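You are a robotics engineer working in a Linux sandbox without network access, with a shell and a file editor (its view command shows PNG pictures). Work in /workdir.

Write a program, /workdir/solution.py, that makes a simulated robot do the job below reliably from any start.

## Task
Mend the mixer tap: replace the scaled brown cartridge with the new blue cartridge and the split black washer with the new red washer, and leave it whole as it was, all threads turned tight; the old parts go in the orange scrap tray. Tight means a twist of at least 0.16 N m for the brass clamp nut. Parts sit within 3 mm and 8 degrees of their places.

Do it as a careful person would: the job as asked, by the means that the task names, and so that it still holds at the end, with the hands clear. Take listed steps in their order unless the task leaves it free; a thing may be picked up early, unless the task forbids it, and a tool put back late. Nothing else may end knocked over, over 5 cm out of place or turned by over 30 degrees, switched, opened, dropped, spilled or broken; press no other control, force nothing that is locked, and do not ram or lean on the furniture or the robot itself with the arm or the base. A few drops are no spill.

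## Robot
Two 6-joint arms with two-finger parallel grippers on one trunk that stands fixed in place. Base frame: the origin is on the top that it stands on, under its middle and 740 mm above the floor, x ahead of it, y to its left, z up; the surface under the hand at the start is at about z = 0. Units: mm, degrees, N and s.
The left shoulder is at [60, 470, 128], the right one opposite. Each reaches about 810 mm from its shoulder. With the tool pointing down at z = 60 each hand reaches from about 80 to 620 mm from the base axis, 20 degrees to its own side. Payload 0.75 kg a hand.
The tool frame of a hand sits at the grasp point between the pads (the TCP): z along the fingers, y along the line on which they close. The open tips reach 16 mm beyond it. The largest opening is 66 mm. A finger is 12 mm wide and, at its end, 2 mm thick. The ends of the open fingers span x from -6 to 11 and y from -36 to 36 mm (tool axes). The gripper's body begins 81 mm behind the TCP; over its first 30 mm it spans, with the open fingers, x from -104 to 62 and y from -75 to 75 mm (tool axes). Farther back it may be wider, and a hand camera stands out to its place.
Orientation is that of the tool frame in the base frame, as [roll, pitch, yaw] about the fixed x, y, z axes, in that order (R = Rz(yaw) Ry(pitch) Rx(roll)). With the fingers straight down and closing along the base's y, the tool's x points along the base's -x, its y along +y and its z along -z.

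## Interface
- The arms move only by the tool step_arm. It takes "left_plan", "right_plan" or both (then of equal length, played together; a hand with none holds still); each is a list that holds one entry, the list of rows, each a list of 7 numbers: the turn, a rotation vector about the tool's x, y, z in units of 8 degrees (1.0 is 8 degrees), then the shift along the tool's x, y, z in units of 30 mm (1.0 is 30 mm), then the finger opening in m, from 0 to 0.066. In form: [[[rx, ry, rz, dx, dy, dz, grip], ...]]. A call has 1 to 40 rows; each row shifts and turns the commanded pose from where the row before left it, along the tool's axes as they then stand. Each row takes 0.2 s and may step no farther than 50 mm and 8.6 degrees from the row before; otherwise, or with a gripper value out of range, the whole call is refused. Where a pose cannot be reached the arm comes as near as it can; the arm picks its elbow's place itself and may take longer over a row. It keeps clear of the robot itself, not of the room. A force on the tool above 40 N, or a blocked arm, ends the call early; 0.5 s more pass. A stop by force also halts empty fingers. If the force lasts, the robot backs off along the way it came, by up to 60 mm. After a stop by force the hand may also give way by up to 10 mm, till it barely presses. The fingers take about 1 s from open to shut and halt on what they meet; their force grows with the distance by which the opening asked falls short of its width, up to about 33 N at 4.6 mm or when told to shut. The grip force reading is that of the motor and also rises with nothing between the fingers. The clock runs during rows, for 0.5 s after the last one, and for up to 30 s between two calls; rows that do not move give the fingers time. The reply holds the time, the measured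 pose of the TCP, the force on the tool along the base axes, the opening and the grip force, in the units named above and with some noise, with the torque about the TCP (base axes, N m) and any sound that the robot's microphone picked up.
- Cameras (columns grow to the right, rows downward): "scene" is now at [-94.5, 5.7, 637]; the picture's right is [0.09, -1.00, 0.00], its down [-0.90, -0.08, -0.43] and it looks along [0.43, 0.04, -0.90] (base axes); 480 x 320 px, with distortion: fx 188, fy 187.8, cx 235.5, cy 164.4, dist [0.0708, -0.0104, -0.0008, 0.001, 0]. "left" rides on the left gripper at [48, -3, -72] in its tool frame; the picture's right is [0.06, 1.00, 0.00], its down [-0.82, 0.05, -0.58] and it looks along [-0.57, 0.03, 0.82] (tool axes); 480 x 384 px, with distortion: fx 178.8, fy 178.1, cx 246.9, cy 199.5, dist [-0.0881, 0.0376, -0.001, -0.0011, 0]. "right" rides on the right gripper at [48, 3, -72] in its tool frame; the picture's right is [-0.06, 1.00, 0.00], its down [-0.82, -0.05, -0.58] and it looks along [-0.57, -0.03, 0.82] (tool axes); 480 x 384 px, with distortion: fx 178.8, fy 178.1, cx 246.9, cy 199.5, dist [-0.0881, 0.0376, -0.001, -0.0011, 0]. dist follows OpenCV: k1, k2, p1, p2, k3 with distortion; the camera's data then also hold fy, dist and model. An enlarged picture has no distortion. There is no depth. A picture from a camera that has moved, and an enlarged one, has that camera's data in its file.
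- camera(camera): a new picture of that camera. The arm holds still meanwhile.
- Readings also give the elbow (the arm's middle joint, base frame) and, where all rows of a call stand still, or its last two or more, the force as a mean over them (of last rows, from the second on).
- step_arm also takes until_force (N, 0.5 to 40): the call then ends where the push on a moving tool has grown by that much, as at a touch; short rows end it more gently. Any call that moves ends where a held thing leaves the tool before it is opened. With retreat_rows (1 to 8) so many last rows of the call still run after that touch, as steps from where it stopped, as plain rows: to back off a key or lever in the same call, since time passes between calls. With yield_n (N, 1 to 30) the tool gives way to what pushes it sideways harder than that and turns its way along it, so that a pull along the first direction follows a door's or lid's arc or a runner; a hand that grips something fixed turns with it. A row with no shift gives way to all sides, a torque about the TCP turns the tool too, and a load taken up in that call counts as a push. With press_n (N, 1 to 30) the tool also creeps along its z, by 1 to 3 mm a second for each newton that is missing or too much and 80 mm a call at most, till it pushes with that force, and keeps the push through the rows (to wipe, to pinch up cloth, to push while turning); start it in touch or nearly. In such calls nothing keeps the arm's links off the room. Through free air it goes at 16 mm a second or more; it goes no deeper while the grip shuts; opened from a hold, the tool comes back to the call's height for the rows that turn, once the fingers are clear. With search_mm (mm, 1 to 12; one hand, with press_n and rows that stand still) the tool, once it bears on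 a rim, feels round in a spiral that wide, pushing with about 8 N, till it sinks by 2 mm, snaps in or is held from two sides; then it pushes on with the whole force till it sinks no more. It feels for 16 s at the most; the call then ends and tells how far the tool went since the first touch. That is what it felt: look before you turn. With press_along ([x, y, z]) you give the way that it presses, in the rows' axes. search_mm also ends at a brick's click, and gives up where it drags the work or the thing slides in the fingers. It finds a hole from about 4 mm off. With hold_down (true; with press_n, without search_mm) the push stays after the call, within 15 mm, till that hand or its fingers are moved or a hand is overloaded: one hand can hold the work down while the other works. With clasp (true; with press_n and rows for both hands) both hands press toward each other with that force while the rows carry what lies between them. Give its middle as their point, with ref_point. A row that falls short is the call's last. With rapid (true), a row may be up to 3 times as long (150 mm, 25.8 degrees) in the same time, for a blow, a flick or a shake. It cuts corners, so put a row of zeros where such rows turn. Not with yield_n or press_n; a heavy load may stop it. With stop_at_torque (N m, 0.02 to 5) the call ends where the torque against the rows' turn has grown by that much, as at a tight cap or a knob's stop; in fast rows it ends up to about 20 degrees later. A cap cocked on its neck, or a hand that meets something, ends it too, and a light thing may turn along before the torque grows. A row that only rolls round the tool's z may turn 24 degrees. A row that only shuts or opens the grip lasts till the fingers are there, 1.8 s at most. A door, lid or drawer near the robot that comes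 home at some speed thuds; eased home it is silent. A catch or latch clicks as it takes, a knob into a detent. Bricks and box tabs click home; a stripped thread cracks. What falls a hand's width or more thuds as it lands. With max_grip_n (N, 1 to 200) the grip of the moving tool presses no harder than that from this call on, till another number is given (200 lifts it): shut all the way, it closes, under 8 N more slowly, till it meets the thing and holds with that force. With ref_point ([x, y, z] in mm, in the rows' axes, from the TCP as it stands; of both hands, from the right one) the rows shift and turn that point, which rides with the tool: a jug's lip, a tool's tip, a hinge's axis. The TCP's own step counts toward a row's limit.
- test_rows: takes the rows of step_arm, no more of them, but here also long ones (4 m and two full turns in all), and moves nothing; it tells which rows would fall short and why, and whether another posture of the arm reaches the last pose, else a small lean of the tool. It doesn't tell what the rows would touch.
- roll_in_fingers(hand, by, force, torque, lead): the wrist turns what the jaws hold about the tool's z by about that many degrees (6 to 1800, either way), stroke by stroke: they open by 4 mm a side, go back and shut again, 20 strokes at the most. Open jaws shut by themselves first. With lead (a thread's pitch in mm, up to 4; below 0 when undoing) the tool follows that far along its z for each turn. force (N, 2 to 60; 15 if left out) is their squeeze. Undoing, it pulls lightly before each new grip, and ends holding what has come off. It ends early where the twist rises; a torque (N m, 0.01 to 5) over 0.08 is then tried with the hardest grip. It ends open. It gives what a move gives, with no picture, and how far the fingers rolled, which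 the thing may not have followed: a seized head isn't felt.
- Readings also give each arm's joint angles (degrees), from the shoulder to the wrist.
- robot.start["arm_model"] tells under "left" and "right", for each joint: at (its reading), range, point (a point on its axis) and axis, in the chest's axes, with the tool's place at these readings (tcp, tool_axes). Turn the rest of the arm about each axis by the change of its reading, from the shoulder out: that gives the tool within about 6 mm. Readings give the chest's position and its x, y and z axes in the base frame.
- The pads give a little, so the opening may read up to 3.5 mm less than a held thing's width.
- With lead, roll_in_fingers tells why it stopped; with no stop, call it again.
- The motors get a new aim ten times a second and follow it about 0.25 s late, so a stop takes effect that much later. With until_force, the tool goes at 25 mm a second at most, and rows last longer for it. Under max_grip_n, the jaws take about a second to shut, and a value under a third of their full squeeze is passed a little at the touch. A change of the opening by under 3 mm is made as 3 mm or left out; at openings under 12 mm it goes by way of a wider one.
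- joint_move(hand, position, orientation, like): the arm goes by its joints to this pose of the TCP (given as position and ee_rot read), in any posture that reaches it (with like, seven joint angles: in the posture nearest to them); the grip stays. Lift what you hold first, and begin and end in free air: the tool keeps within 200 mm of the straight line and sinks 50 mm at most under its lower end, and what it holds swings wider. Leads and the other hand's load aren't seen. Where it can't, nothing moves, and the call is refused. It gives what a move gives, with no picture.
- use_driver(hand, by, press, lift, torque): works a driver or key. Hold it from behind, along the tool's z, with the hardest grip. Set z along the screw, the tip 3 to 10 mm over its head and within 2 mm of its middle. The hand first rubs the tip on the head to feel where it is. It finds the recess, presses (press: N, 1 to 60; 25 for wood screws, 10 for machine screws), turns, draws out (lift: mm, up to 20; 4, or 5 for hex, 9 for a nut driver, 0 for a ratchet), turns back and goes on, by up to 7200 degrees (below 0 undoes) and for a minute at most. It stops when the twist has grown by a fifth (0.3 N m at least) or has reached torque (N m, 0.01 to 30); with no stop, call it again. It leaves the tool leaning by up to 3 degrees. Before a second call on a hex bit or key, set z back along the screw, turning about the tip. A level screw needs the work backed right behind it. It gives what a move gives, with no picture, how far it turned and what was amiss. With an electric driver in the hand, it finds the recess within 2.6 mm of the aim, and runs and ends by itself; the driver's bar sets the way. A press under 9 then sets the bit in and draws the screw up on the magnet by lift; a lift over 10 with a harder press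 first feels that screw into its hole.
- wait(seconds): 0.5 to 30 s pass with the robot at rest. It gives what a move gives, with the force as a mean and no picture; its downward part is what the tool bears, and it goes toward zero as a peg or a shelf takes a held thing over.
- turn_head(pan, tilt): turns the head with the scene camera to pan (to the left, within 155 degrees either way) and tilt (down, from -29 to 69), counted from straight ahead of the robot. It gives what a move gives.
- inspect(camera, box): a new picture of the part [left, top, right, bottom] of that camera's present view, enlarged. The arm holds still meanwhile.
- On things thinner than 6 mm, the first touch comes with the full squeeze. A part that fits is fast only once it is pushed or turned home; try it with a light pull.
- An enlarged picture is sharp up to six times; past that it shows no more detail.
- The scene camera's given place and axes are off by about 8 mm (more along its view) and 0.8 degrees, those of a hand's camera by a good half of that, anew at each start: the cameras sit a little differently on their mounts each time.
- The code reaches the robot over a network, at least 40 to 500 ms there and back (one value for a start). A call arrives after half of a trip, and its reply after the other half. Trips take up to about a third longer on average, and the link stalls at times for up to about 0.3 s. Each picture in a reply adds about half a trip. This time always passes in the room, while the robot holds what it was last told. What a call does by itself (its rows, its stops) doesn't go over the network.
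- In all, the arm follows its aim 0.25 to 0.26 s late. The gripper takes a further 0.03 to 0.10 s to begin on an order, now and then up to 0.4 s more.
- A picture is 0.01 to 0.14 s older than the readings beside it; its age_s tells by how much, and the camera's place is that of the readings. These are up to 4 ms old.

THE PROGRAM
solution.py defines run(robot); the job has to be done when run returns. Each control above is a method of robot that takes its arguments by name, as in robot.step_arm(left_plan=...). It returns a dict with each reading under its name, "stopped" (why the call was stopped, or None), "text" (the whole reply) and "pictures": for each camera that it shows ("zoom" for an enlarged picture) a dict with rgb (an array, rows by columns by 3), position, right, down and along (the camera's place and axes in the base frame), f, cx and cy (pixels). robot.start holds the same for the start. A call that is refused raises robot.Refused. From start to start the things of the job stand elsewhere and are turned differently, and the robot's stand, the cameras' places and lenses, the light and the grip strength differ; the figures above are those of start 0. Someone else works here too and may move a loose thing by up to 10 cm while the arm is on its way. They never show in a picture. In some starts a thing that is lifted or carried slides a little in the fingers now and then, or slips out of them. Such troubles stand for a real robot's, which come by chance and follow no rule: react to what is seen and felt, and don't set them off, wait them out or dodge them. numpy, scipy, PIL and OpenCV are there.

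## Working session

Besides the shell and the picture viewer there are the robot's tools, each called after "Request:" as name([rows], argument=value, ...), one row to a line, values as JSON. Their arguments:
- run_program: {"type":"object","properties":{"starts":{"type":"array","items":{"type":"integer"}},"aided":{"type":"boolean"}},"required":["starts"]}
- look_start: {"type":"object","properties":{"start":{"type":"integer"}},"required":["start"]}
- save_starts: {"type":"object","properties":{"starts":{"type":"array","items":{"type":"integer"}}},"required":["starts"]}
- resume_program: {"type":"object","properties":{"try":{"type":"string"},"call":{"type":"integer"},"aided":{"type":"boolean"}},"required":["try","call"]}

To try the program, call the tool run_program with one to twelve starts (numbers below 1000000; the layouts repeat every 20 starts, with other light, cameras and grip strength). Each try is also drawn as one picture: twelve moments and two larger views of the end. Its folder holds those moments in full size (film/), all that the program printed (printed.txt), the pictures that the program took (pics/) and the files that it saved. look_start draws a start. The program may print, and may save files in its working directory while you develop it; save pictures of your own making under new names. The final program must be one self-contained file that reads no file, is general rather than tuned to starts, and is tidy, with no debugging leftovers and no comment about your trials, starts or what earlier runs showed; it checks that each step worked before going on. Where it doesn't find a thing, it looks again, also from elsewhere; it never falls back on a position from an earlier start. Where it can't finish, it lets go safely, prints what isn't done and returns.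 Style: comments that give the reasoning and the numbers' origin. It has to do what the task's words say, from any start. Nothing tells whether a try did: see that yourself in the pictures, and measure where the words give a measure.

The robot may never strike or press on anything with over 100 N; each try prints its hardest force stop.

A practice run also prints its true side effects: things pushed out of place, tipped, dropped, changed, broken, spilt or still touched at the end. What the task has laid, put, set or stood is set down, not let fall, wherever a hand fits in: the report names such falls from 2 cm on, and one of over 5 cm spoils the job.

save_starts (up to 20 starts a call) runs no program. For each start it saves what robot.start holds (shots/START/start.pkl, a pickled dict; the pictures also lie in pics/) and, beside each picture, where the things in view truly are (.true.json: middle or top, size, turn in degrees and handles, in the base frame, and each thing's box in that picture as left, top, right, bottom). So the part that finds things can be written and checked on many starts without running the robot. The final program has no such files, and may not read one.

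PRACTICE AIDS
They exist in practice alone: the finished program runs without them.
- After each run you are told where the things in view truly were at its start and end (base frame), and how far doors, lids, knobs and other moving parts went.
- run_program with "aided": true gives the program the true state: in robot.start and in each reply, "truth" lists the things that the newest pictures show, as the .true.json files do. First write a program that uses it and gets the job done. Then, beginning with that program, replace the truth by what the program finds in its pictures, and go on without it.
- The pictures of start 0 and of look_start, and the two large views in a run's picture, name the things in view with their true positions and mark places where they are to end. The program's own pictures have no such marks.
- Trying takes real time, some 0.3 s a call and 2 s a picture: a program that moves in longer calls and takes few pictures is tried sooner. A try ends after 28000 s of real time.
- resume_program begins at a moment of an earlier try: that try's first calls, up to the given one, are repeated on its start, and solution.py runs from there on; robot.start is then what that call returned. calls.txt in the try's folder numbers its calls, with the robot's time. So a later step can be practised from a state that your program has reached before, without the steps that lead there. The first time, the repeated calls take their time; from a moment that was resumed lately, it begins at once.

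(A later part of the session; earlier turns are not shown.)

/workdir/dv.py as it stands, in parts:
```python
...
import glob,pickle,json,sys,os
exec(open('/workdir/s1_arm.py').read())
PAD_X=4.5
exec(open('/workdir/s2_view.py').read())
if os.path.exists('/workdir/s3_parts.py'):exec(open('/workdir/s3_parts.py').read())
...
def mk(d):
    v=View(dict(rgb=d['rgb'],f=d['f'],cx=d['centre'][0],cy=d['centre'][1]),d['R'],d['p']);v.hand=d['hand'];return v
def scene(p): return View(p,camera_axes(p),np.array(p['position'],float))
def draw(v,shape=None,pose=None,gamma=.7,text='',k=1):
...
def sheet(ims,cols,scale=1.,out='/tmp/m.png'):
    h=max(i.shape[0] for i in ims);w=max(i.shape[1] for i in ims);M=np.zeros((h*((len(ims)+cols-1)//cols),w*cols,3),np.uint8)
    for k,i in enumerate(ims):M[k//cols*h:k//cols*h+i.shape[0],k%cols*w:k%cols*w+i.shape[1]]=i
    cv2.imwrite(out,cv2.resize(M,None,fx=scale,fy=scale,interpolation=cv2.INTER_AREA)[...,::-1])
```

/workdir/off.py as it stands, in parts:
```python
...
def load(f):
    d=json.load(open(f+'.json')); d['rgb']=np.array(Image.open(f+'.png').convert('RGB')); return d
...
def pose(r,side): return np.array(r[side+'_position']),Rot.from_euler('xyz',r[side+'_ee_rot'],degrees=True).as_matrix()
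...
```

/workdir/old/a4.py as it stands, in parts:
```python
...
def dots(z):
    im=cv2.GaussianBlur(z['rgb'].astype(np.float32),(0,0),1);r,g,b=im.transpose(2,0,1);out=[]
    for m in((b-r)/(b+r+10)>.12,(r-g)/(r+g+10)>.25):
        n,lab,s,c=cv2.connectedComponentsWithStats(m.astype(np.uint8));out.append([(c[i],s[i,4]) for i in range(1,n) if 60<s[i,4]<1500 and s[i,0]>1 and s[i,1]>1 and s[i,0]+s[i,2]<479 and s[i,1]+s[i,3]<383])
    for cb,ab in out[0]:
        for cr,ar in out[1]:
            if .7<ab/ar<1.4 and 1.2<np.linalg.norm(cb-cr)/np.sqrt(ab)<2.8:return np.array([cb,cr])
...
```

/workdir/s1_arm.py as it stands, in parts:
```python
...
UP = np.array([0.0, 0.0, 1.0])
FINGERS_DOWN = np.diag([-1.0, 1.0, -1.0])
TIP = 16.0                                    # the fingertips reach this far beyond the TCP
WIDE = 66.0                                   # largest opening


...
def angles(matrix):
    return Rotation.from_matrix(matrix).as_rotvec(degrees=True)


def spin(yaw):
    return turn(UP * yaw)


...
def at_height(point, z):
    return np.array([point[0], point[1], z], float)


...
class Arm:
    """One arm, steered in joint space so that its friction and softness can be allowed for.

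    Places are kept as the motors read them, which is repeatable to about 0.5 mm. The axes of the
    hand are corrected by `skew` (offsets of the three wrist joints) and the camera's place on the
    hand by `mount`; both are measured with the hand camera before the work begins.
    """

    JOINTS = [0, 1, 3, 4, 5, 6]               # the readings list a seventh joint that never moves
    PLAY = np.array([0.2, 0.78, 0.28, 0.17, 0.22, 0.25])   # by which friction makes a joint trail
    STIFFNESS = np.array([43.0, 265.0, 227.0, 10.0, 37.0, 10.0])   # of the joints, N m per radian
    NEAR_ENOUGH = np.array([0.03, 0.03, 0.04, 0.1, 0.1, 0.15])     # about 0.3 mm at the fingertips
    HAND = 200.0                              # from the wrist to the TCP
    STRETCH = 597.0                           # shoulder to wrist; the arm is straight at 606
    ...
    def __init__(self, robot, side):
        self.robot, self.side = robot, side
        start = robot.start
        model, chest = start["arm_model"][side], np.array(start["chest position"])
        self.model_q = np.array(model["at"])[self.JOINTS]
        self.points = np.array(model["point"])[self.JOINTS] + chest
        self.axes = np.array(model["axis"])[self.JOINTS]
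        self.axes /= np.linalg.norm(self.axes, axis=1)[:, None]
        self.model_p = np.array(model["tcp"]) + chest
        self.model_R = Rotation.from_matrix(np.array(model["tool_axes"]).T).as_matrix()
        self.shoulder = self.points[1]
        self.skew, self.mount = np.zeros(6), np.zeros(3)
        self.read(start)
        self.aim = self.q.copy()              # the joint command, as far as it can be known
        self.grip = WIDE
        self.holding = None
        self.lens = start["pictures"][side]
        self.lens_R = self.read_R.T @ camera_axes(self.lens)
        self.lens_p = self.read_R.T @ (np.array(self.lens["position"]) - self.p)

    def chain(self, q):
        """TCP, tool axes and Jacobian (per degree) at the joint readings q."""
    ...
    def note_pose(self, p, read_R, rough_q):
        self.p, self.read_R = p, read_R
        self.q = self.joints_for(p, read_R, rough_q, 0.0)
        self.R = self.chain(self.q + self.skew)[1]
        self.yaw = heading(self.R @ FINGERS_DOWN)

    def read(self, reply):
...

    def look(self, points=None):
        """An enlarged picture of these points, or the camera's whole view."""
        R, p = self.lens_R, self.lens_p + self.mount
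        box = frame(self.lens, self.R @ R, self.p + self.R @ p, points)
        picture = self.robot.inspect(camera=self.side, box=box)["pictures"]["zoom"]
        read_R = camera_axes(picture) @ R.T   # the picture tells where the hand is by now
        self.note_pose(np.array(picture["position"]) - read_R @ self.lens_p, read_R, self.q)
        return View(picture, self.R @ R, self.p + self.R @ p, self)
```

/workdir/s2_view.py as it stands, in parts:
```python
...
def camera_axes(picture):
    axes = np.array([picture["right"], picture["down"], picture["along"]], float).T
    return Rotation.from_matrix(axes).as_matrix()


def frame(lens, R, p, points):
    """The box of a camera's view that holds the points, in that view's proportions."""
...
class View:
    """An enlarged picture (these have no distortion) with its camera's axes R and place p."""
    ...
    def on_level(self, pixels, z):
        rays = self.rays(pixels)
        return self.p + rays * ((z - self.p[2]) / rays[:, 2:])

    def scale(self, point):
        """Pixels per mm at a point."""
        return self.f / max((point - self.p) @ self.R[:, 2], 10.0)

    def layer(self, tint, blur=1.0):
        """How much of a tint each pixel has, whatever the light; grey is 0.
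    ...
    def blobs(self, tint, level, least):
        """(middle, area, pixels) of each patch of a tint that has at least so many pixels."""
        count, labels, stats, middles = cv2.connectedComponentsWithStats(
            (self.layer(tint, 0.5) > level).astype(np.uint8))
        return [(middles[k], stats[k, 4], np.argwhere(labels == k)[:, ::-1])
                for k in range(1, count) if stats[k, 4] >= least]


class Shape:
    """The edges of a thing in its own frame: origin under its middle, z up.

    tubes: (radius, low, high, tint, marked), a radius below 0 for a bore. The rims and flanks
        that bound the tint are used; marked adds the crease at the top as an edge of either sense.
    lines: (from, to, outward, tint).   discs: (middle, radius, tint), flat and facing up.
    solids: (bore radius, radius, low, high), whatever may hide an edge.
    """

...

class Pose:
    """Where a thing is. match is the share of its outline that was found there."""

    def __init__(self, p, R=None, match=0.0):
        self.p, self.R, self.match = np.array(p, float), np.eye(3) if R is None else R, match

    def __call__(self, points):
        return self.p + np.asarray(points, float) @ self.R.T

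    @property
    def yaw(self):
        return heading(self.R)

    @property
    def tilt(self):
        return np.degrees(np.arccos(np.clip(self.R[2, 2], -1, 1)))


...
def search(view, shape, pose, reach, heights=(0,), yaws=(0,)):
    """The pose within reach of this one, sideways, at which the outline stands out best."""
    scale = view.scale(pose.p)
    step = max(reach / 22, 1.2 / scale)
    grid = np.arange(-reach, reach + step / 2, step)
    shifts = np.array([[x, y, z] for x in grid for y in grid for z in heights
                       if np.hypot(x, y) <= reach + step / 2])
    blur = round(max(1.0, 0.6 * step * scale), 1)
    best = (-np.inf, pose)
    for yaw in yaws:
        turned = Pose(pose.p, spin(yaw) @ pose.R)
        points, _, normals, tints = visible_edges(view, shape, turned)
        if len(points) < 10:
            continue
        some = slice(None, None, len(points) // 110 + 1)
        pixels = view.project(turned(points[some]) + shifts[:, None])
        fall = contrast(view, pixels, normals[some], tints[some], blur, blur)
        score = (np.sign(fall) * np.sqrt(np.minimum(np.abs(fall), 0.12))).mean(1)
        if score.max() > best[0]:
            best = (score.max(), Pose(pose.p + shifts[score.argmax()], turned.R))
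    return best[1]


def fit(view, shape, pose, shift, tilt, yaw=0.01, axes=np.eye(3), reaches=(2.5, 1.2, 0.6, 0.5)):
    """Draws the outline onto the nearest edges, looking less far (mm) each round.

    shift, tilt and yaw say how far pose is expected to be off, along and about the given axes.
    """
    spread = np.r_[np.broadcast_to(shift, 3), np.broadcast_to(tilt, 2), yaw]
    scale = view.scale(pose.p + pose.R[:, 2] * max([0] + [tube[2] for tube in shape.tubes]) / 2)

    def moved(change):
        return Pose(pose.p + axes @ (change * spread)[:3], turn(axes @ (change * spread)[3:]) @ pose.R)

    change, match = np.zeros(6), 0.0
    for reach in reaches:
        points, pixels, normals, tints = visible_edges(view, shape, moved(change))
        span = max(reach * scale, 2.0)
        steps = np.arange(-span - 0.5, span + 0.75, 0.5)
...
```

```bash
cd /workdir && for r in 017 018 020 021; do echo "== $r"; sed -n '/^def run/,$p' runs/${r}_start0/solution.py; done; echo; sed -n '/^def run/,$p' runs/011_start0/solution.py; cut -c1-200 runs/020_start0/log.txt | head -60
```

```text
== 017
def run(robot):
    setup(robot);K=['blue']
    to([210,-20,190],tol=5)
    to([203,-142,190],136,tol=3)
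    to([203,-142,110],136,tol=1);look(side=False)
    to([203,-142,36],136,tol=1);look(side=False)
    R.go(grip=0,hold=2,max_grip_n=200);R.show('grip',K);look(side=False)
    R.move(R.p+[0,0,130],R.R);R.show('up',K)
    to([230,0,165],tol=3)
    to([230,0,140],tol=.7);R.show('hover',K);look(K)
    descend([230,0],[(131,2),(126,5),(119,6)],K)
    R.move(R.p,RD,free=False,hold=1);R.go(grip=40,hold=2);R.show('open',K)
    to([230,0,140],tol=1)
    R.go(grip=0,hold=2);R.show('grip',K)
    descend([230,0],[(130,6),(121,6),(121,10),(121,16)],K)
    R.move(R.p,RD,free=False,hold=1);R.go(grip=50,hold=2);R.show('open',K)
    to([230,0,180],tol=2);look(K)
    K=['red']
    to([108,-177,180],tol=4);to([108,-177,70],tol=1);look(K,side=False)
    to([108,-177,28],tol=1);look(K,side=False)
    R.move(R.p+[0,0,-3],RD);R.go(R.cp+[0,0,-20],step=2,until_force=4);R.show('touch',K);R.cp,R.cR=R.p.copy(),R.R.copy()
    R.move(np.r_[np.array([108,-177])-off[:2],R.p[2]+1],RD);R.show('ready',K)
    R.go(grip=0,hold=3,max_grip_n=10);R.show('grip',K);look(K,side=False)
    R.move(R.p+[0,0,165],RD);R.show('up',K)
    to([230,0,180],tol=1);R.show('hover',K);look(K)
    to([230,0,152],tol=.7);R.show('hover',K);look(K)
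    descend([230,0],[(143,1),(138,1),(133,1),(132,5)],K);look(K)
    R.move(R.p,RD,free=False,hold=1);R.go(grip=50,hold=2);R.show('open',K)
    to([230,0,185],tol=2);look(K)
    K=['nut'];R.go(grip=66)
    to([201,-259,185],tol=4);to([201,-259,90],tol=1);look(K,side=False)
    to([201,-259,25],tol=1);look(K,side=False)
    R.go(grip=0,hold=3,max_grip_n=200);R.show('grip',K);look(K,side=False)
    R.move(R.p+[0,0,165],RD);R.show('up',K)
    to([230,0,183],tol=1);R.show('hover',K);look(K)
== 018
def run(robot):
    setup(robot);K=['red']
    to([227.5,0,152],tol=.7);R.show('hover',K);look(K)
    R.go(grip=0,hold=3,max_grip_n=200);R.show('hard',K);look(K)
    descend([227.5,0],[(143,1),(138,1),(133,1),(132,5)],K);look(K)
    R.move(R.p,RD,free=False,hold=1);R.go(grip=50,hold=2);R.show('open',K)
    to([230,0,185],tol=2);look(K)
    K=['nut'];R.go(grip=66)
    to([201,-259,185],tol=4);to([201,-259,90],tol=1)
    to([201,-259,25],tol=1)
    R.go(grip=0,hold=3,max_grip_n=200);R.show('grip',K)
    R.move(R.p+[0,0,165],RD);R.show('up',K)
    to([230,0,183],tol=1);R.show('hover',K)
    to([230,0,150],tol=.7);R.show('hover',K);look(K)
    descend([230,0],[(140,1),(130,1),(122,1),(118,1),(116,3),(116,6)],K);look(K)
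== 020
def run(robot):
    setup(robot);K=['nut']
    def roll(a,**kw):
        n=int(np.ceil(abs(a)/15));R.send([[0,0,a/n/8,0,0,0,R.grip]]*n+[[0,0,0,0,0,0,R.grip]]*2,**kw);R.cR=R.cR@Rz(a)
    for a in[2]*9+[5]*3:
        roll(a);R.show('roll %d'%a,K)
    R.go(grip=60,hold=2);R.show('open',K)
    to([230,0,185],tol=2);look(K)
    K=['shroud'];R.go(grip=66)
    to([301,-290,185],tol=4);to([301,-290,90],tol=1);look(K,side=False)
    to([301,-290,28],tol=.7);look(K,side=False)
    R.go(grip=0,hold=3,max_grip_n=200);R.show('grip',K);look(K,side=False)
    R.move(R.p+[0,0,160],RD);R.show('up',K)
    to([230,0,183],tol=1);R.show('hover',K);look(K)
    c=[t for t in R.r['truth'] if 'shroud' in t['name']][0]['centre'];xy=(R.p+off)[:2]+tap[:2]-c[:2]
    to([*xy,160],tol=.7);R.show('hover',K);look(K)
    descend(xy,[(150,1),(138,1),(125,1),(118,2),(114,4),(114,8),(114,12),(114,18),(114,24)],K);look(K)
    R.move(R.p,RD,free=False,hold=1);R.go(grip=66,hold=2);R.show('open',K)
    to([230,0,185],tol=2);look(K)
    K=['handle']
    to([346,-197,185],tol=4);to([346,-197,90],tol=1);look(K,side=False)
    to([346,-197,19],tol=.7);look(K,side=False)
    R.go(grip=0,hold=3,max_grip_n=200);R.show('grip',K);look(K,side=False)
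    R.move(R.p+[0,0,165],RD);R.show('up',K)
    to([230,0,175],tol=1);R.show('hover',K);look(K)
== 021
def run(robot):
    setup(robot);K=['handle']
    # truth centre is 30.5 from the hub towards -x
    x0,y0=231.5,1.0
    for dx,dy,yaw in [(2.5,0,-2),(0,2.5,-2),(-1.5,0,-2),(0,0,10),(1.2,-1.2,3),(0,0,-2)]:
        log('=====',dx,dy,yaw)
        to([x0+dx,y0+dy,175],yaw,tol=2);to([x0+dx,y0+dy,169],yaw,tol=.6);R.show('hover',K)
        descend([x0+dx,y0+dy],[(163,2),(159,3)],K,yaw)
        if (dx,dy,yaw)!=(0,0,-2):R.move(R.p+[0,0,18],R.R)
    descend([x0,y0],[(153,4),(152,8),(152,14),(152,20),(152,26)],K,-2);look(K)
    R.move(R.p,R.R,free=False,hold=1);R.go(grip=66,hold=2);R.show('open',K)
    to([230,0,190],tol=2);look(K)

def run(robot):
    st0=pickle.load(open('/workdir/shots/0/start.pkl','rb'))
    r=robot.wait(seconds=.5);robot.start=r
    R=Arm(robot,'right',st0);L=Arm(robot,'left',st0);R.grip=0
    tap=np.array([230,0,0.]);off=np.array([-4.5,4,5.]);RD=rv([-1.6,-.8,-2.5])@DOWN
    def look(z0=60,z1=180):
        r=robot.inspect(camera='right',box=[150,60,340,215])
        L.zoom(cyl(tap,25,z0,z1),2)
        truth(robot.inspect(camera='scene',box=[215,120,290,190]),['scaled','split'])
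    def to(p,**k): R.settle(np.array(p,float)-off,RD,**k)
    def down(xy,z,keys):
        to([*xy,z+12],tol=1)
        R.move(R.p+[0,0,-4],RD)
        R.go(R.cp+[0,0,-20],step=2,until_force=4);R.show('down',keys)
        R.cp,R.cR=R.p.copy(),R.R.copy()
        R.go(grip=66,hold=2);R.show('open',keys)
        R.move(R.p+[0,0,80],RD)
    R.go(R.cp+[0,0,60],step=5);R.show('up',['nut'])
    to([200,-260,185],tol=5)
    down([200,-260],28,['nut'])
    to([200,-260,195],tol=5)
    to(tap+[0,0,180],tol=1);look()
    R.go(grip=46);to(tap+[0,0,133]);look()
    R.go(grip=0,hold=2,max_grip_n=10);R.show('grip',['split','scaled']);look()
    for i in range(4):
        R.go(R.cp+[0,0,10],step=3,hold=2);R.show('pull',['split','scaled'])
    to([120,-100,180],tol=5)
    down([120,-100],17,['split'])
    to([120,-100,180],tol=5)
    to(tap+[0,0,180],tol=1);look()
    to(tap+[0,0,118])
    R.go(grip=0,hold=2,max_grip_n=200);R.show('grip',['scaled']);look()
    for i in range(6):
        R.go(R.cp+[0,0,10],step=3,hold=2);R.show('pull',['scaled'])
    look()
    to([120,-250,180],tol=5)
    down([120,-250],52,['scaled'])
    to([120,-250,180],tol=5)
    to(tap+[0,0,150],tol=1);look()
    R.zoom(cyl(tap,22,80,100),2)
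    to(tap+[48,0,130],tol=1);R.zoom(cyl(tap,22,80,100),2)
    to(tap+[-20,0,130],tol=1);R.zoom(cyl(tap,22,80,100),2)
[551.0] roll 2 r p[232.4  -7.7 111.7] r[-2.7  1.5 76.2] err[0.0 0.0 0.0] F[-1.3 -2.5  6.0] M[-52.0   7.0  -3.0] op42.9 gf32.1 
   T brass clamp nut [230.0, 0.0, 108.0] [43.0, 43.0, 39.0] yaw 10.0 tilt 0 [89.0, 127.0] 
[552.2] roll 2 r p[232.3  -7.7 111.7] r[-2.7  1.5 76.1] err[-0.1  0.0  0.0] F[-1.1 -3.5  5.8] M[-48.0   9.0  25.0] op42.9 gf33.3 
   T brass clamp nut [230.0, 0.0, 108.0] [43.0, 43.0, 39.0] yaw 10.0 tilt 0 [89.0, 127.0] 
[553.5] roll 2 r p[232.2  -7.6 111.7] r[-2.6  1.4 74.0] err[-0.2  0.1  0.0] F[-1.4 -4.4  5.2] M[-40.0  12.0  34.0] op42.9 gf32.9 
   T brass clamp nut [230.0, 0.0, 108.0] [43.0, 43.0, 39.0] yaw 7.0 tilt 0 [89.0, 127.0] 
[554.7] roll 2 r p[232.1  -7.6 111.7] r[-2.7  1.3 72.2] err[-0.3  0.1  0.0] F[-1.5 -4.7  5.4] M[-35.0   4.0  35.0] op42.9 gf32.4 
   T brass clamp nut [230.0, 0.0, 108.0] [43.0, 43.0, 39.0] yaw 6.0 tilt 0 [89.0, 127.0] 
[555.9] roll 2 r p[231.9  -7.6 111.7] r[-2.6  1.3 70.5] err[-0.5  0.1  0.0] F[1.1 1.9 8.0] M[-52.0   8.0  31.0] op42.9 gf32.3 
   T brass clamp nut [230.0, 0.0, 108.0] [43.0, 43.0, 39.0] yaw 4.0 tilt 0 [89.0, 127.0] 
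[557.1] roll 2 r p[232.0  -7.6 112.0] r[-2.6  1.2 68.2] err[-0.4  0.1  0.3] F[ -4.2 -12.6   0.6] M[20.0  9.0 37.0] op42.9 gf32.5 
   T brass clamp nut [230.0, 0.0, 108.0] [43.0, 43.0, 39.0] yaw 2.0 tilt 0 [89.0, 127.0] 
[558.3] roll 2 r p[231.8  -7.6 112.0] r[-2.7  1.2 66.3] err[-0.6  0.1  0.3] F[ -4.7 -13.4   0.3] M[30.0 10.0 34.0] op42.9 gf32.3 
   T brass clamp nut [230.0, 0.0, 108.0] [43.0, 43.0, 39.0] yaw 0.0 tilt 0 [89.0, 127.0] 
[559.5] roll 2 r p[231.7  -7.5 111.9] r[-2.6  1.1 65.0] err[-0.7  0.2  0.2] F[1.4 2.6 8.1] M[-41.0  14.0  48.0] op42.9 gf31.9 
   T brass clamp nut [230.0, 0.0, 108.0] [43.0, 43.0, 39.0] yaw -1.0 tilt 0 [89.0, 127.0] 
[560.8] roll 2 r p[231.3  -7.8 111.6] r[-2.7  1.2 63.3] err[-1.1 -0.1 -0.1] F[ 0.1 -1.2  6.8] M[-43.0  20.0  51.0] op42.7 gf31.5 
   T brass clamp nut [230.0, 0.0, 108.0] [43.0, 43.0, 39.0] yaw -1.0 tilt 0 [89.0, 127.0] 
[562.0] roll 5 r p[231.4  -7.0 111.6] r[-2.6  0.6 56.6] err[-1.0  0.7 -0.1] F[-0.7 -2.3  4.2] M[-42.0  27.0  20.0] op42.6 gf31.4 
   T brass clamp nut [230.0, 0.0, 108.0] [43.0, 43.0, 39.0] yaw -1.0 tilt 0 [89.0, 127.0] 
[563.2] roll 5 r p[232.0  -6.1 111.7] r[-2.4  0.3 53.1] err[-0.4  1.6  0.0] F[-1.1 -5.0  0.7] M[-21.0  18.0  44.0] op42.7 gf32.0 
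   T brass clamp nut [230.0, 0.0, 108.0] [43.0, 43.0, 39.0] yaw -1.0 tilt 0 [89.0, 127.0] 
[564.5] roll 5 r p[232.4  -5.2 111.7] r[-2.3 -0.0 49.3] err[0.0 2.5 0.0] F[-1.6 -6.9  1.1] M[ 30.0 -20.0  66.0] op43.0 gf33.0 
   T brass clamp nut [230.0, 0.0, 108.0] [43.0, 43.0, 39.0] yaw -1.0 tilt 0 [89.0, 127.0] 
[565.9] open r p[232.6  -4.3 112.6] r[-2.0 -0.2 45.6] err[0.2 3.4 0.9] F[ -3.9 -10.9  -2.6] M[  3.0 -14.0   6.0] op60.0 gf0.0 
   T brass clamp nut [230.0, 0.0, 108.0] [43.0, 43.0, 39.0] yaw -1.0 tilt 0 [89.0, 127.0] 
  settle [ 0.4  3.5 -6.4] [ 0.8  0.4 -5.1] [ 0.8 -0.1  0.1] [-0.1 -0.1 -0.3]
   T brass clamp nut [230.0, 0.0, 108.0] [43.0, 43.0, 39.0] yaw -1.0 tilt 0 [89.0, 127.0] 
  settle [-2.1 -0.8  3.1] [ 0.3 -0.9 -1.8] [ 0.1 -0.1 -0.0]
  settle [ 0.8  2.2 -1.3] [1.0 0.2 0.5] [-2.1 -1.1 -0.3] [ 0.4 -0.3 -0.5] [-0.2  0.1  0.1]
   T chrome shroud [301.0, -290.0, 22.0] [51.0, 51.0, 44.0] yaw -90.0 tilt 0 [0.0, 45.0] 
  settle [ 2.2  3.1 -1.0] [-0.4 -0.7  0.5] [0.2 0.0 0.2]
   T chrome shroud [301.0, -290.0, 22.0] [51.0, 51.0, 44.0] yaw -90.0 tilt 0 [0.0, 45.0] 
[582.3] grip r p[ 304.0 -294.2   23.4] r[-1.3 -1.0 -2.3] err[-1.1  1.1 -3.1] F[ 6.3  4.8 -0.8] M[-22.0  20.0   3.0] op50.0 gf32.6 
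   T chrome shroud [301.0, -291.0, 22.0] [51.0, 51.0, 44.0] yaw -89.0 tilt 0 [0.0, 45.0] 
   T chrome shroud [301.0, -291.0, 22.0] [51.0, 51.0, 44.0] yaw -89.0 tilt 0 [0.0, 45.0] 
[584.3] up r p[ 301.3 -295.9  181.5] r[-1.6 -0.8 -2.4] err[ 1.2 -1.1 -5.5] F[ 0.9  2.0 -7.0] M[  9.0 -30.0  -2.0] op50.0 gf32.8 
   T chrome shroud [298.0, -293.0, 181.0] [51.0, 51.0, 44.0] yaw -89.0 tilt 0 [158.0, 203.0] 
  settle [ 0.2 -0.1 -7.5] [ 1.6  1.0 -3.4] [1.0 0.2 1.3] [-0.9  0.7  1.4] [ 0.1 -0.1  0.3]
[589.6] hover r p[232.6  -2.8 179.4] r[-1.5 -0.9 -2.2] err[ 2.5 -0.0 -5.3] F[ 8.1 20.3  4.5] M[-29.0  18.0  -1.0] op50.0 gf32.9 
   T chrome shroud [228.0, 0.0, 181.0] [51.0, 51.0, 44.0] yaw -89.0 tilt 1 [158.0, 204.0] 
   T chrome shroud [227.0, 0.0, 181.0] [51.0, 51.0, 44.0] yaw -88.0 tilt 1 [158.0, 204.0] 
  settle [ 0.3 -0.3  0.4] [ 0.2 -0.1 -0.4]
[591.0] hover r p[234.9  -3.1 155.4] r[-1.4 -0.9 -2.9] err[-1.2  0.4  8.3] F[1.4 2.8 4.1] M[-28.0  19.0   3.0] op50.0 gf32.7 
   T chrome shroud [230.0, 0.0, 157.0] [51.0, 51.0, 44.0] yaw -89.0 tilt 1 [134.0, 180.0] 
   T chrome shroud [230.0, 0.0, 156.0] [51.0, 51.0, 44.0] yaw -89.0 tilt 1 [134.0, 179.0] 
[592.9] z150 f1 r p[235.1  -3.6 146.2] r[-1.6 -0.7 -2.4] err[ 2.5 -1.2 10.8] F[0.6 1.4 4.4] M[-40.0   2.0   1.0] op50.0 gf32.7 
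   T chrome shroud [230.0, 0.0, 148.0] [51.0, 51.0, 44.0] yaw -89.0 tilt 1 [125.0, 171.0] 
[594.4] z138 f1 r p[235.1  -3.4 133.2] r[-1.8 -0.8 -2.5] err[ 1.9 -0.5  9.8] F[0.9 0.7 4.3] M[-34.0  23.0   3.0] op50.0 gf33.0 
   T chrome shroud [230.0, 0.0, 135.0] [51.0, 51.0, 44.0] yaw -89.0 tilt 1 [112.0, 158.0] 
[596.0] z125 f1 r p[235.0  -3.8 120.5] r[-1.9 -0.9 -2.5] err[ 2.0 -0.7 10.0] F[0.9 1.1 3.1] M[-29.0  20.0  -1.0] op50.0 gf32.6 
   T chrome shroud [230.0, 0.0, 122.0] [51.0, 51.0, 44.0] yaw -89.0 tilt 1 [99.0, 145.0] 
[597.4] z118 f2 r p[235.2  -3.6 111.6] r[-2.1 -0.8 -2.6] err[ 3.2 -0.3  9.5] F[-1.4 -4.2  1.6] M[-28.0   2.0   0.0] op50.0 gf32.8 
   T chrome shroud [230.0, 0.0, 113.0] [51.0, 51.0, 44.0] yaw -89.0 tilt 1 [90.0, 136.0] 
[598.6] z114 f4 r p[235.4  -3.7 109.3] r[-2.0 -0.8 -2.5] err[ 3.8 -0.4  1.3] F[3.2 4.1 0.0] M[ 2.0 -8.0 -3.0] op50.0 gf32.6 
   T chrome shroud [230.0, 0.0, 111.0] [51.0, 51.0, 44.0] yaw -89.0 tilt 1 [88.0, 134.0] 
[599.9] z114 f8 r p[235.2  -4.1 108.1] r[-1.8 -0.9 -2.4] err[4.1 0.5 5.3] F[ 3.3 10.2  4.5] M[ 16.0 -28.0  -2.0] op50.0 gf32.7 
   T chrome shroud [230.0, 0.0, 110.0] [51.0, 51.0, 44.0] yaw -89.0 tilt 1 [87.0, 133.0] 
[601.5] z114 f12 r p[235.4  -3.7 107.7] r[-1.7 -0.7 -2.7] err[ 4.9  0.5 19.0] F[ -2.9 -10.2  10.1] M[ 25.0 -21.0   1.0] op50.0 gf32.5 
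   T chrome shroud [230.0, 0.0, 109.0] [51.0, 51.0, 44.0] yaw -89.0 tilt 1 [87.0, 132.0] 
```

```bash
cd /workdir && python3 - <<'E'
s=open('s1_arm.py').read()
s=s.replace('''TIP = 16.0                                    # the fingertips reach this far beyond the TCP
''','''TIP = 16.0                                    # the fingertips reach this far beyond the TCP
PAD_X = 4.0                                   # the middle of the fingertips along the tool's x
''')
s=s.replace('''    hand are corrected by `skew` (offsets of the three wrist joints) and the camera's place on the
    hand by `mount`; both are measured with the hand camera before the work begins.''','''    hand are corrected by `skew` (offsets of the three wrist joints) and the camera's seat on the
    hand by `eye_R` and `eye_p`; all are measured with the hand camera before the work begins.''')
s=s.replace("self.skew, self.mount = np.zeros(6), np.zeros(3)","self.skew = np.zeros(6)")
s=s.replace('''        self.lens_p = self.read_R.T @ (np.array(self.lens["position"]) - self.p)
''','''        self.lens_p = self.read_R.T @ (np.array(self.lens["position"]) - self.p)
        self.eye_R, self.eye_p = self.lens_R, self.lens_p
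''')
s=s[:s.index("    def look(self")]+'''    def look(self, points=None):
        """An enlarged picture of these points, or the camera's whole view."""
        box = frame(self.lens, self.R @ self.eye_R, self.p + self.R @ self.eye_p, points)
        picture = self.robot.inspect(camera=self.side, box=box)["pictures"]["zoom"]
        read_R = camera_axes(picture) @ self.lens_R.T   # the picture tells where the hand is by now
        self.note_pose(np.array(picture["position"]) - read_R @ self.lens_p, read_R, self.q)
        return View(picture, self.R @ self.eye_R, self.p + self.R @ self.eye_p, self)


'''
open('s1_arm.py','w').write(s)
s=open('dv.py').read().replace("PAD_X=4.5\n","");open('dv.py','w').write(s)
E
cat > s3_parts.py <<'E'
def finger_edges():
    """The open fingertips as the hand camera sees them, in the tool frame."""
    lines = []
    for side in (-1, 1):
        y = side * WIDE / 2
        lines += [((8.1, y, TIP), (0.3, y, TIP), (0, -side, 0), "dark"),
                  ((-1.4, y + side * 0.2, 14), (-13.8, y + side * 3.6, -20), (-1, -side, 0), "dark"),
                  ((9.5, y + side * 2.9, 14), (13.5, y + side * 11.5, -6), (1, 0, 0), "dark")]
    return Shape(lines=lines, spacing=0.7)


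def square(half_x, half_y, z, tint):
    return [((half_x * a - half_x * b, half_y * b + half_y * a, z),
             (half_x * a + half_x * b, half_y * b - half_y * a, z), (a, b, 0), tint)
            for a, b in ((1, 0), (0, 1), (-1, 0), (0, -1))]


def dot_pairs(view, z):
    """Pixels of each blue dot with a red one beside it, 8 mm off on the level z."""
    area = (2.4 * view.scale(view.on_level(view.size / 2, z)[0])) ** 2
    blue, red = ([middle for middle, size, _ in view.blobs(tint, level, 0.4 * area) if size < 9 * area]
                 for tint, level in (("blue", 0.08), ("red", 0.12)))
    return [np.array([a, b]) for a in blue for b in red
            if 6 < np.linalg.norm(np.diff(view.on_level([a, b], z), axis=0)) < 10.5]
E
cat > b2.py <<'E'
from dv import *
class RB:pass
ims=[]
for f in sorted(glob.glob('runs/023*/d.pkl')):
    d=pickle.load(open(f,'rb'));rb=RB();rb.start=d['start'];s=d['main'];a=Arm(rb,s)
    tap=at_height(d['truth']['chrome shroud']['centre'],0)
    v=scene(d['mid']);pr=dot_pairs(v,156);print(f[9:17],s,tap,'scene',[v.on_level(p,156).mean(0)[:2]-tap[:2] for p in pr])
    v=mk(d[s+'f'][0]['v']);p,R,op,q=v.hand;v.hand=None;F=finger_edges()
    P=fit(v,F,search(v,F,Pose(p,R),11,range(-9,10,3)),4,.45,.45);eR,ep=P.R.T@v.R,(v.p-P.p)@P.R
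    obs=[]
    for o in d['dots']:
        v=mk(o['v']);p,R,op,q=v.hand;pr=dot_pairs(v,156)
        if len(pr)!=1:print('   pairs',len(pr));ims.append(draw(v));continue
        obs.append((p,q,np.c_[(pr[0]-v.centre)/v.f,[1,1]]))
    def res(x):
        out=[]
        for p,q,ray in obs:
            R=a.chain(q+np.r_[0,0,0,x[:3]])[1];loc=(x[3:6]+np.outer([-1,1],[x[6],x[7],0])-p-R@ep)@R@eR
            out.append((loc-ray*loc[:,2:])[:,:2].ravel())
        return np.r_[np.concatenate(out),x[:3]*.03]
    o=least_squares(res,np.r_[0,0,0,tap+[-7,0,156],0,4]);x=o.x
    v=mk(d['plate']['v']);p,R,op,q=v.hand;R=a.chain(q+np.r_[0,0,0,x[:3]])[1];v.R,v.p=R@eR,p+R@ep;v.hand=(p,R,op,q)
    PL=Shape(lines=square(55,75,5.5,'light'),solids=[(0,28,6,158)],spacing=2)
    Q=fit(v,PL,search(v,PL,Pose(x[3:6]+[7,0,-156]),8,(-4,0,4)),5,2,2,reaches=(4,2,1,.6))
    print('   skew',x[:3],'off',x[3:6]-tap-[-7,0,156],'half',x[6:],'rms',o.fun[:-3].std().round(2),'| plate rot',angles(Q.R),'off',Q.p-tap,round(Q.match,2))
    if len(ims)<12:ims.append(draw(v,PL,Q))
sheet(ims[:12],4,.9)
E
python3 b2.py
```

```text
start101 right [ 330.00 -100.00    0.00] scene [array([-10.79,   5.61])]
   skew [0.70 2.04 0.82] off [-3.97  6.59 -0.62] half [0.01 4.08] rms 0.06 | plate rot [ 1.35 -0.11 -0.17] off [-3.56  6.30  0.01] 0.84
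start104 left [330.00  50.00   0.00] scene [array([3.68, 8.94])]
   skew [-0.07 -1.91 -0.44] off [0.93 3.52 0.13] half [-0.01  3.97] rms 0.12 | plate rot [-0.50 -0.71  0.04] off [ 3.87  2.82 -0.79] 0.81
start105 right [330.00   0.00   0.00] scene [array([-12.72,  -4.22])]
   skew [1.20 1.19 1.17] off [-3.26  4.87  0.23] half [0.01 4.03] rms 0.03 | plate rot [ 0.97 -0.35 -0.11] off [-2.23  4.90 -0.97] 0.87
start107 right [180.00 -50.00   0.00] scene [array([7.97, 4.30])]
   skew [ 0.94 -0.18 -2.85] off [-0.14  0.76 -1.23] half [0.01 4.00] rms 0.07 | plate rot [ 0.05 -0.51 -0.17] off [ 1.71  0.14 -2.65] 0.87
start108 right [ 330.00 -100.00    0.00] scene [array([14.38, -4.39])]
   skew [-2.45 -0.94 -4.50] off [-2.94 -1.99  0.73] half [-0.01  3.99] rms 0.15 | plate rot [ 0.81 -1.10  0.02] off [ 0.75 -2.60 -1.32] 0.86
start112 right [230.00   0.00   0.00] scene [array([0.95, 5.65])]
   skew [ 3.98 -2.53  3.41] off [ 4.48 -5.53 -1.01] half [0.00 3.97] rms 0.2 | plate rot [ 1.08 -0.03 -0.09] off [ 4.80 -5.19 -3.81] 0.86
start114 right [ 230.00 -100.00    0.00] scene [array([ 0.79, -8.98])]
   skew [ 1.72  2.11 -0.91] off [-3.01  5.16 -5.11] half [0.00 4.06] rms 0.08 | plate rot [ 0.26 -0.51 -0.32] off [-2.37  2.65 -4.86] 0.87
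start116 right [ 330.00 -100.00    0.00] scene [array([ 17.59, -13.62])]
   skew [ 2.11  1.11 -0.28] off [-1.12  3.29 -0.64] half [0.02 4.05] rms 0.15 | plate rot [ 0.97 -0.08 -0.16] off [-1.54  3.32 -0.69] 0.86
start118 right [330.00   0.00   0.00] scene [array([-9.98,  7.56])]
   skew [ 2.19 -0.49 -0.90] off [-1.12  0.21  0.30] half [0.02 4.01] rms 0.12 | plate rot [ 0.88 -0.12 -0.26] off [-1.01  0.45 -0.85] 0.86
start119 right [ 280.00 -100.00    0.00] scene [array([-2.93, -1.49])]
   skew [ 0.25  0.96 -5.59] off [-2.81  3.31  1.55] half [0.01 4.04] rms 0.07 | plate rot [ 1.00 -0.39 -0.19] off [-2.30  4.33  0.87] 0.87
```

View /tmp/m.png

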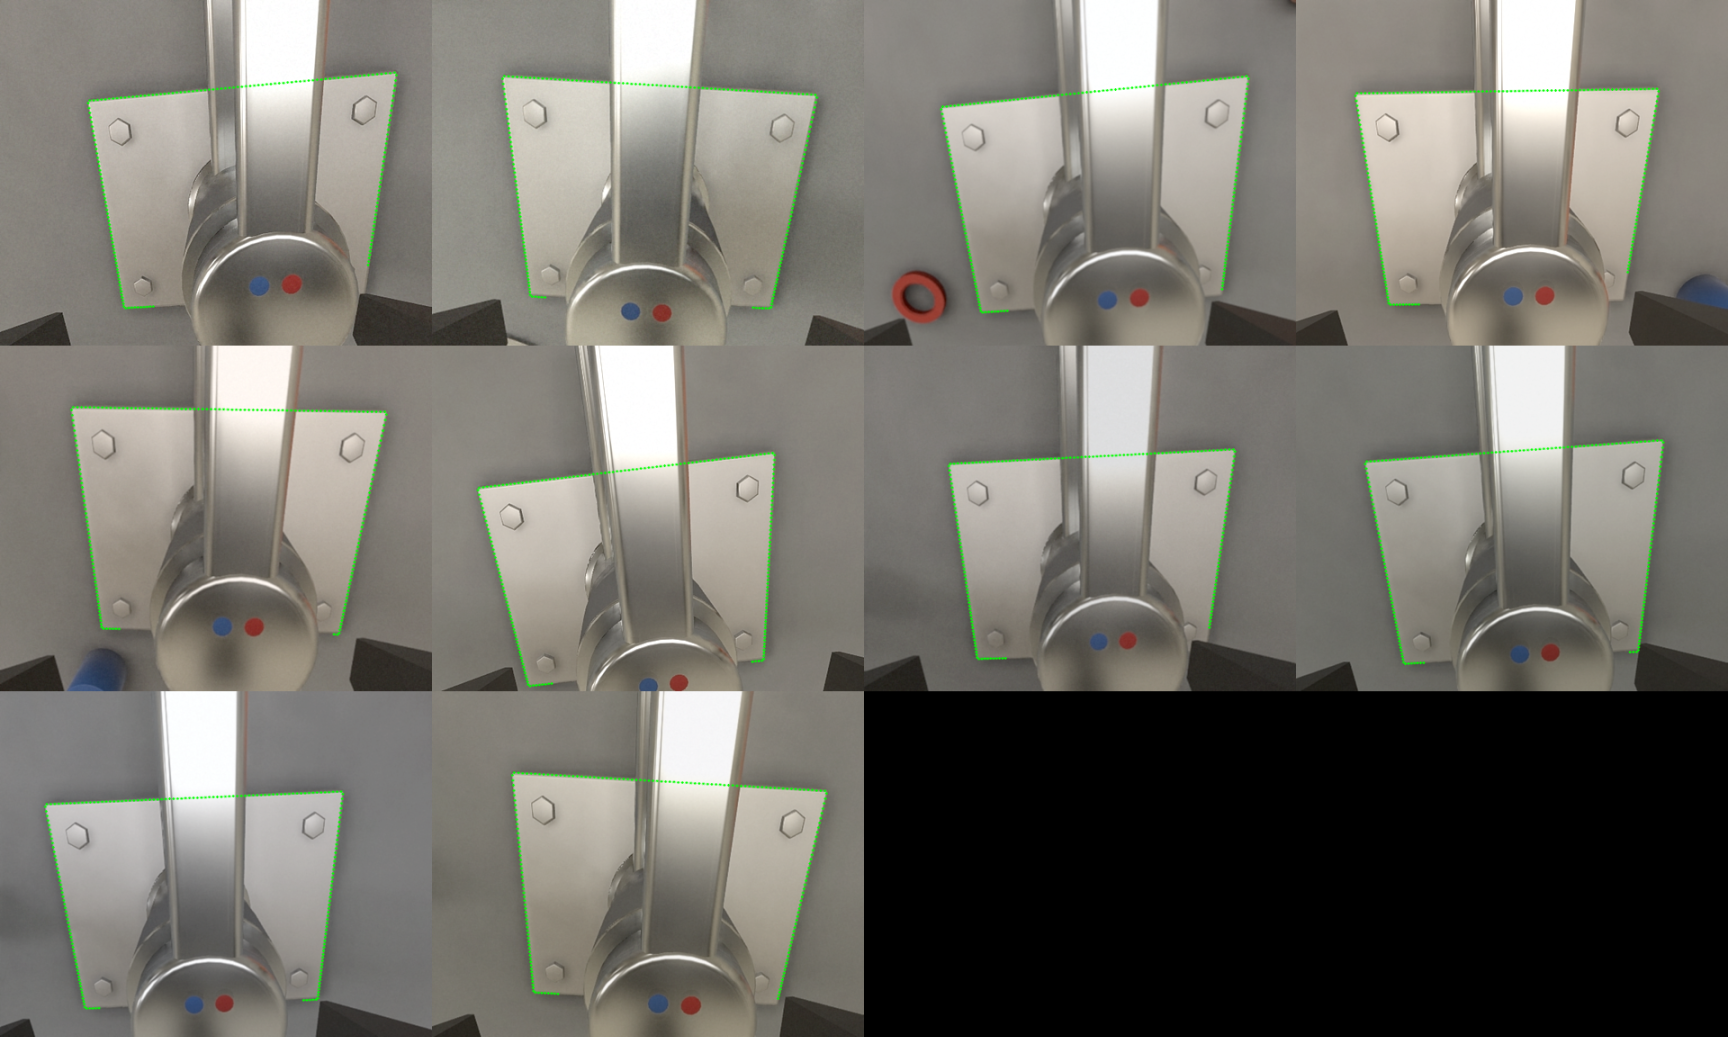

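```bash
cd /workdir && python3 - <<'E'
s=open('s2_view.py').read()
a=s.index("class Shape:");b=s.index("class Pose:")
s=s[:a]+'''def oval(radius, stretch=(1, 1), middle=(0, 0)):
    """Corners of a circle, about 1 mm apart; a radius below 0 runs the other way, for a bore."""
    turns = np.linspace(0, 2 * np.pi, max(24, int(6 * abs(radius))), False) * np.sign(radius)
    return np.c_[np.cos(turns), np.sin(turns), 0 * turns] * [*stretch, 1] * abs(radius) + [*middle, 0]


def oblong(half_x, half_y, count):
    corners = np.array([[1, -1, 0], [1, 1, 0], [-1, 1, 0], [-1, -1, 0]]) * [half_x, half_y, 0]
    return np.concatenate([np.linspace(a, b, count, False)
                           for a, b in zip(corners, np.roll(corners, -1, 0))])


class Shape:
    """The edges of a thing in its own frame: origin under its axis, x to its front, z up.

    walls: (ring, low, high, tint, crease). The rims and flanks that bound the tint are used, and
        where crease names a tint also the fold between the top and the wall that is in view.
    lines: (from, to, outward, tint).
    solids: (bore radius, radius, low, high), whatever may hide an edge.
    """

    def __init__(self, walls=(), lines=(), solids=(), spacing=1.2):
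        self.walls, self.lines, self.solids, self.spacing = walls, lines, solids, spacing

    def outline(self, eye):
        """Points, tangents, outward directions and tints of the edges that are seen from eye."""
        found = []

        def add(points, tangents, outward, tint):
            found.append((points, np.broadcast_to(tangents, points.shape),
                          np.broadcast_to(outward, points.shape), np.full(len(points), tint, "U6")))

        def line(a, b, outward, tint):
            a, b = np.array(a, float), np.array(b, float)
            count = max(3, int(np.linalg.norm(b - a) / self.spacing))
            add(a + ((np.arange(count) + 0.5) / count)[:, None] * (b - a), b - a, outward, tint)

        for ring, low, high, tint, crease in self.walls:
            along = np.roll(ring, -1, 0) - ring
            rim, out = ring + along / 2, np.cross(along, UP)
            facing = ((eye - rim) * out).sum(1) > 0
            add(rim[~facing] + UP * high, along[~facing], out[~facing], tint)
            if crease:
                add(rim[facing] + UP * high, along[facing], out[facing], crease)
            if high > low:
                add(rim[facing] + UP * low, along[facing], out[facing], tint)
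                for k in np.flatnonzero(facing != np.roll(facing, 1)):
                    line(ring[k] + UP * low, ring[k] + UP * high, out[k] + out[k - 1], tint)
        for a, b, outward, tint in self.lines:
            line(a, b, np.array(outward, float), tint)
        points, tangents, outward, tints = (np.concatenate(part) for part in zip(*found))
        sight = (eye - points) / np.linalg.norm(eye - points, axis=1)[:, None]
        path = points + np.arange(1.0, 130.0, 1.0)[:, None, None] * sight
        across, height = np.hypot(path[..., 0], path[..., 1]), path[..., 2]
        seen = np.ones(len(points), bool)
        for bore, radius, low, high in self.solids:
            seen &= ~((across >= bore + 0.3 * (bore > 0)) & (across < radius - 0.3)
                      & (height > low + 0.3) & (height < high - 0.3)).any(0)
        return points[seen], tangents[seen], outward[seen], tints[seen]


'''+s[b:]
s=s.replace('''    scale = view.scale(pose.p + pose.R[:, 2] * max([0] + [tube[2] for tube in shape.tubes]) / 2)
''','''    scale = view.scale(pose([0, 0, max([0] + [wall[2] for wall in shape.walls]) / 2]))
''')
s=s.replace('''    best = (-np.inf, pose)
''','''    best = Pose(pose.p, pose.R, -1.0)
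''').replace('''        if score.max() > best[0]:
            best = (score.max(), Pose(pose.p + shifts[score.argmax()], turned.R))
    return best[1]
''','''        if score.max() > best.match:
            best = Pose(pose.p + shifts[score.argmax()], turned.R, score.max())
    return best
''').replace("score = (np.sign(fall) * np.sqrt(np.minimum(np.abs(fall), 0.12))).mean(1)","score = (np.sign(fall) * np.sqrt(np.minimum(np.abs(fall) / 0.12, 1))).mean(1)")
s=s.replace('''        count, labels, stats, middles = cv2.connectedComponentsWithStats(
            (self.layer(tint, 0.5) > level).astype(np.uint8))
''','''        layer = self.layer(tint, 0.5)
        count, labels, stats, middles = cv2.connectedComponentsWithStats(
            (layer > np.median(layer) + level).astype(np.uint8))
''')
open('s2_view.py','w').write(s)
E
cat > s3_parts.py <<'E'
# ---------------------------------------------------------------------------------------------
# The things of the job
# ---------------------------------------------------------------------------------------------

def finger_shape():
    """The open fingertips as the hand camera sees them, in the tool frame."""
    lines = []
    for side in (-1, 1):
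        y = side * WIDE / 2
        lines += [((8.1, y, TIP), (0.3, y, TIP), (0, -side, 0), "dark"),
                  ((-1.4, y + side * 0.2, 14), (-13.8, y + side * 3.6, -20), (-1, -side, 0), "dark"),
                  ((9.5, y + side * 2.9, 14), (13.5, y + side * 11.5, -6), (1, 0, 0), "dark")]
    return Shape(lines=lines, spacing=0.7)


def washer_shape(tint, squash=0.0, solids=()):
    """A ring that the fingers have narrowed by squash grows half as much the other way."""
    walls = [(oval(radius, (1 + squash / 4 / abs(radius), 1 - squash / 2 / abs(radius))), 0, 8, tint, None)
             for radius in (15.5, -9.7)]
    return Shape(walls, solids=[(9.7, 15.5 - squash / 2, 0, 8), *solids])


def cartridge_shape(tint, bare=0.0):
    """A cartridge that is covered up to the height bare."""
    walls = [(oblong(4, 4, 8), 82, 82, "brass", None), (oblong(4, 4, 8), 65, 82, "brass", None)][1:]
    if bare < 55:
        walls.append((oval(9), 63, 63, "light", None))
    if bare < 45:
        walls.append((oval(15), bare, 49.5, tint, None))
    return Shape(walls, solids=[(0, 15, 0, 50), (0, 9, 50, 63.5), (0, 4.8, 63, 82)])


def cap_shape(radius, hole, height, tint):
    return Shape([(oval(radius), height - 0.5, height - 0.5, tint, None), (oval(radius), 0, height - 0.5, tint, None),
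                  (oval(hole), height, height, "any", "any")][1:], solids=[(0, radius, 0, height - 0.5)])


FINGERS = finger_shape()
DOT_X, DOT_Y = 7.0, 4.0                       # the dots on the handle; blue is to the left of its front
HANDLE = Shape([(oval(2.4, middle=(DOT_X, DOT_Y)), 21, 21, "blue", "blue"),
                (oval(2.4, middle=(DOT_X, -DOT_Y)), 21, 21, "red", "red"),
                (oval(21.7), 19.7, 19.7, "any", None)])
# The pale rib of the cartridge and the arrow above it, which stand out from the blue.
MARK = Shape(lines=[line for y in (-1, 1) for line in (((18, 3 * y, 9), (18, 3 * y, 27), (0, -y, 0), "blue"),
                                                       ((15.2, 3 * y, 40), (15.2, 0, 33), (0, -y, 0), "blue"))]
             + [((15.2, -3, 40), (15.2, 3, 40), (0, 0, -1), "blue")], solids=[(0, 15, 0, 50)], spacing=0.8)
# The threaded neck of the tap, in the tap's frame.
NECK = Shape([(oval(18.3), 97.5, 97.5, "brass", None)], solids=[])
TRAY = Shape([(oblong(75, 55, 40), 24, 24, "orange", None)])
# The leaflet stands as a tent; its frame lies at the middle of its front foot.
LEAFLET = Shape(lines=[((0, -205, 0), (0, 205, 0), (1, 0, 0), "light")]
                + [((0, 205 * y, 0), (-55, 205 * y, 150), (0, y, 0), "light") for y in (-1, 1)], spacing=5)


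class Part:
    """A loose part, with its size, the height of its foot in the tap and how it is gripped.

    cue is what gives it away from afar: (tint, level, height, least and largest area in mm2).
    """

    def __init__(self, name, shape, radius, height, seat, grip_at, cue, force=200, keyed=False, lever=0):
        self.name, self.shape, self.radius, self.height, self.seat = name, shape, radius, height, seat
        self.grip_at, self.cue, self.force, self.keyed, self.lever = grip_at, cue, force, keyed, lever
        self.least_width = 2 * radius * (0.8 if force == 200 else 0.6)
        self.pose = None                      # where it stands on the table or in the tray
        self.held = None                      # its pose in the tool frame
        self.seated = None                    # its pose on the tap, as it was before the job

    def cloud(self):
        """Points on its surface, in its own frame."""
        return np.concatenate([pillar(self.radius if self.height < 60 else 16, self.height)]
                              + [slab(self.radius, self.lever, 12, self.height)] * (self.lever > 0))


def pillar(radius, height):
    ring = oval(radius)[::6]
    return np.concatenate([ring + UP * z for z in np.linspace(0, height, int(height / 10) + 2)])


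def slab(start, end, half, height):
    """Points on the top of a box, and half way up its sides."""
    x, y = (np.linspace(a, b, int((b - a) / 10) + 2) for a, b in ((start, end), (-half, half)))
    return np.array([[a, b, z] for a in x for b in y for z in (height / 2, height)])


def dot_pairs(view, z):
    """Pixels of each blue dot that has a red one beside it, if they lie on the level z."""
    area = (2.4 * view.scale(view.on_level(view.size / 2, z)[0])) ** 2
    blue, red = ([middle for middle, size, _ in view.blobs(tint, level, 0.4 * area) if size < 9 * area]
                 for tint, level in (("blue", 0.08), ("red", 0.12)))
    return [np.array([a, b]) for a in blue for b in red
            if 6 < np.linalg.norm(np.diff(view.on_level([a, b], z), axis=0)) < 10.5]


def under_dots(blue, red, depth):
    """The pose of a handle, or of the tap, whose origin is that far under these dots."""
    R = spin(np.degrees(np.arctan2(red[0] - blue[0], blue[1] - red[1])))
    return Pose((blue + red) / 2 - R @ [DOT_X, 0, depth], R)


E
cat > b3.py <<'E'
from dv import *
class RB:pass
ims=[]
for f in sorted(glob.glob('runs/023*/d.pkl')):
    d=pickle.load(open(f,'rb'));v=scene(d['wide'])
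    import time;t=time.time()
    P=search(v,LEAFLET,Pose([420,-50,0],spin(180)),260,yaws=range(-30,31,4));s=P.match
    P=search(v,LEAFLET,P,25,yaws=range(-4,5,1))
    P=fit(v,LEAFLET,P,(20,20,2),.5,5,reaches=(10,5,3))
    T=[t for t in d['start']['truth'] if t['name']=='leaflet'] 
    print(f[9:17],P.p,round(P.yaw),round(s,2),round(P.match,2),[(t['centre'],t['yaw']) for t in T],round(time.time()-t,1))
    ims.append(draw(v,LEAFLET,P,1))
sheet(ims,4,.9)
E
python3 b3.py
```

```text
start101 [451.34 -49.26   0.95] 171 0.95 0.74 [([545.0, -69.0, 133.0], -99.0)] 0.4
start104 [499.02 144.43   0.14] 159 0.8 0.61 [([577.0, 112.0, 133.0], -110.0)] 0.4
start105 [432.59  75.31   0.29] -179 0.96 0.81 [([529.0, 85.0, 133.0], -89.0)] 0.3
start107 [340.69 -29.44   0.05] 175 0.94 0.8 [([412.0, -37.0, 133.0], -94.0)] 0.3
start108 [ 610.19 -242.56   -0.02] 178 0.9 0.82 [([670.0, -227.0, 133.0], -92.0)] 0.3
start112 [352.62 -28.21  -0.11] 172 0.73 0.65 [([433.0, -40.0, 133.0], -99.0)] 0.3
start114 [ 344.61 -236.18    0.17] -177 0.78 0.72 [([428.0, -218.0, 133.0], -86.0)] 0.3
start116 [ 493.51 -202.16   -0.25] 169 0.8 0.64 [([555.0, -196.0, 133.0], -102.0)] 0.3
start118 [538.21  20.88   0.47] -175 1.0 0.91 [([636.0, 20.0, 133.0], -84.0)] 0.3
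start119 [ 448.68 -102.41    0.15] -161 0.9 0.87 [([533.0, -76.0, 133.0], -71.0)] 0.3
```

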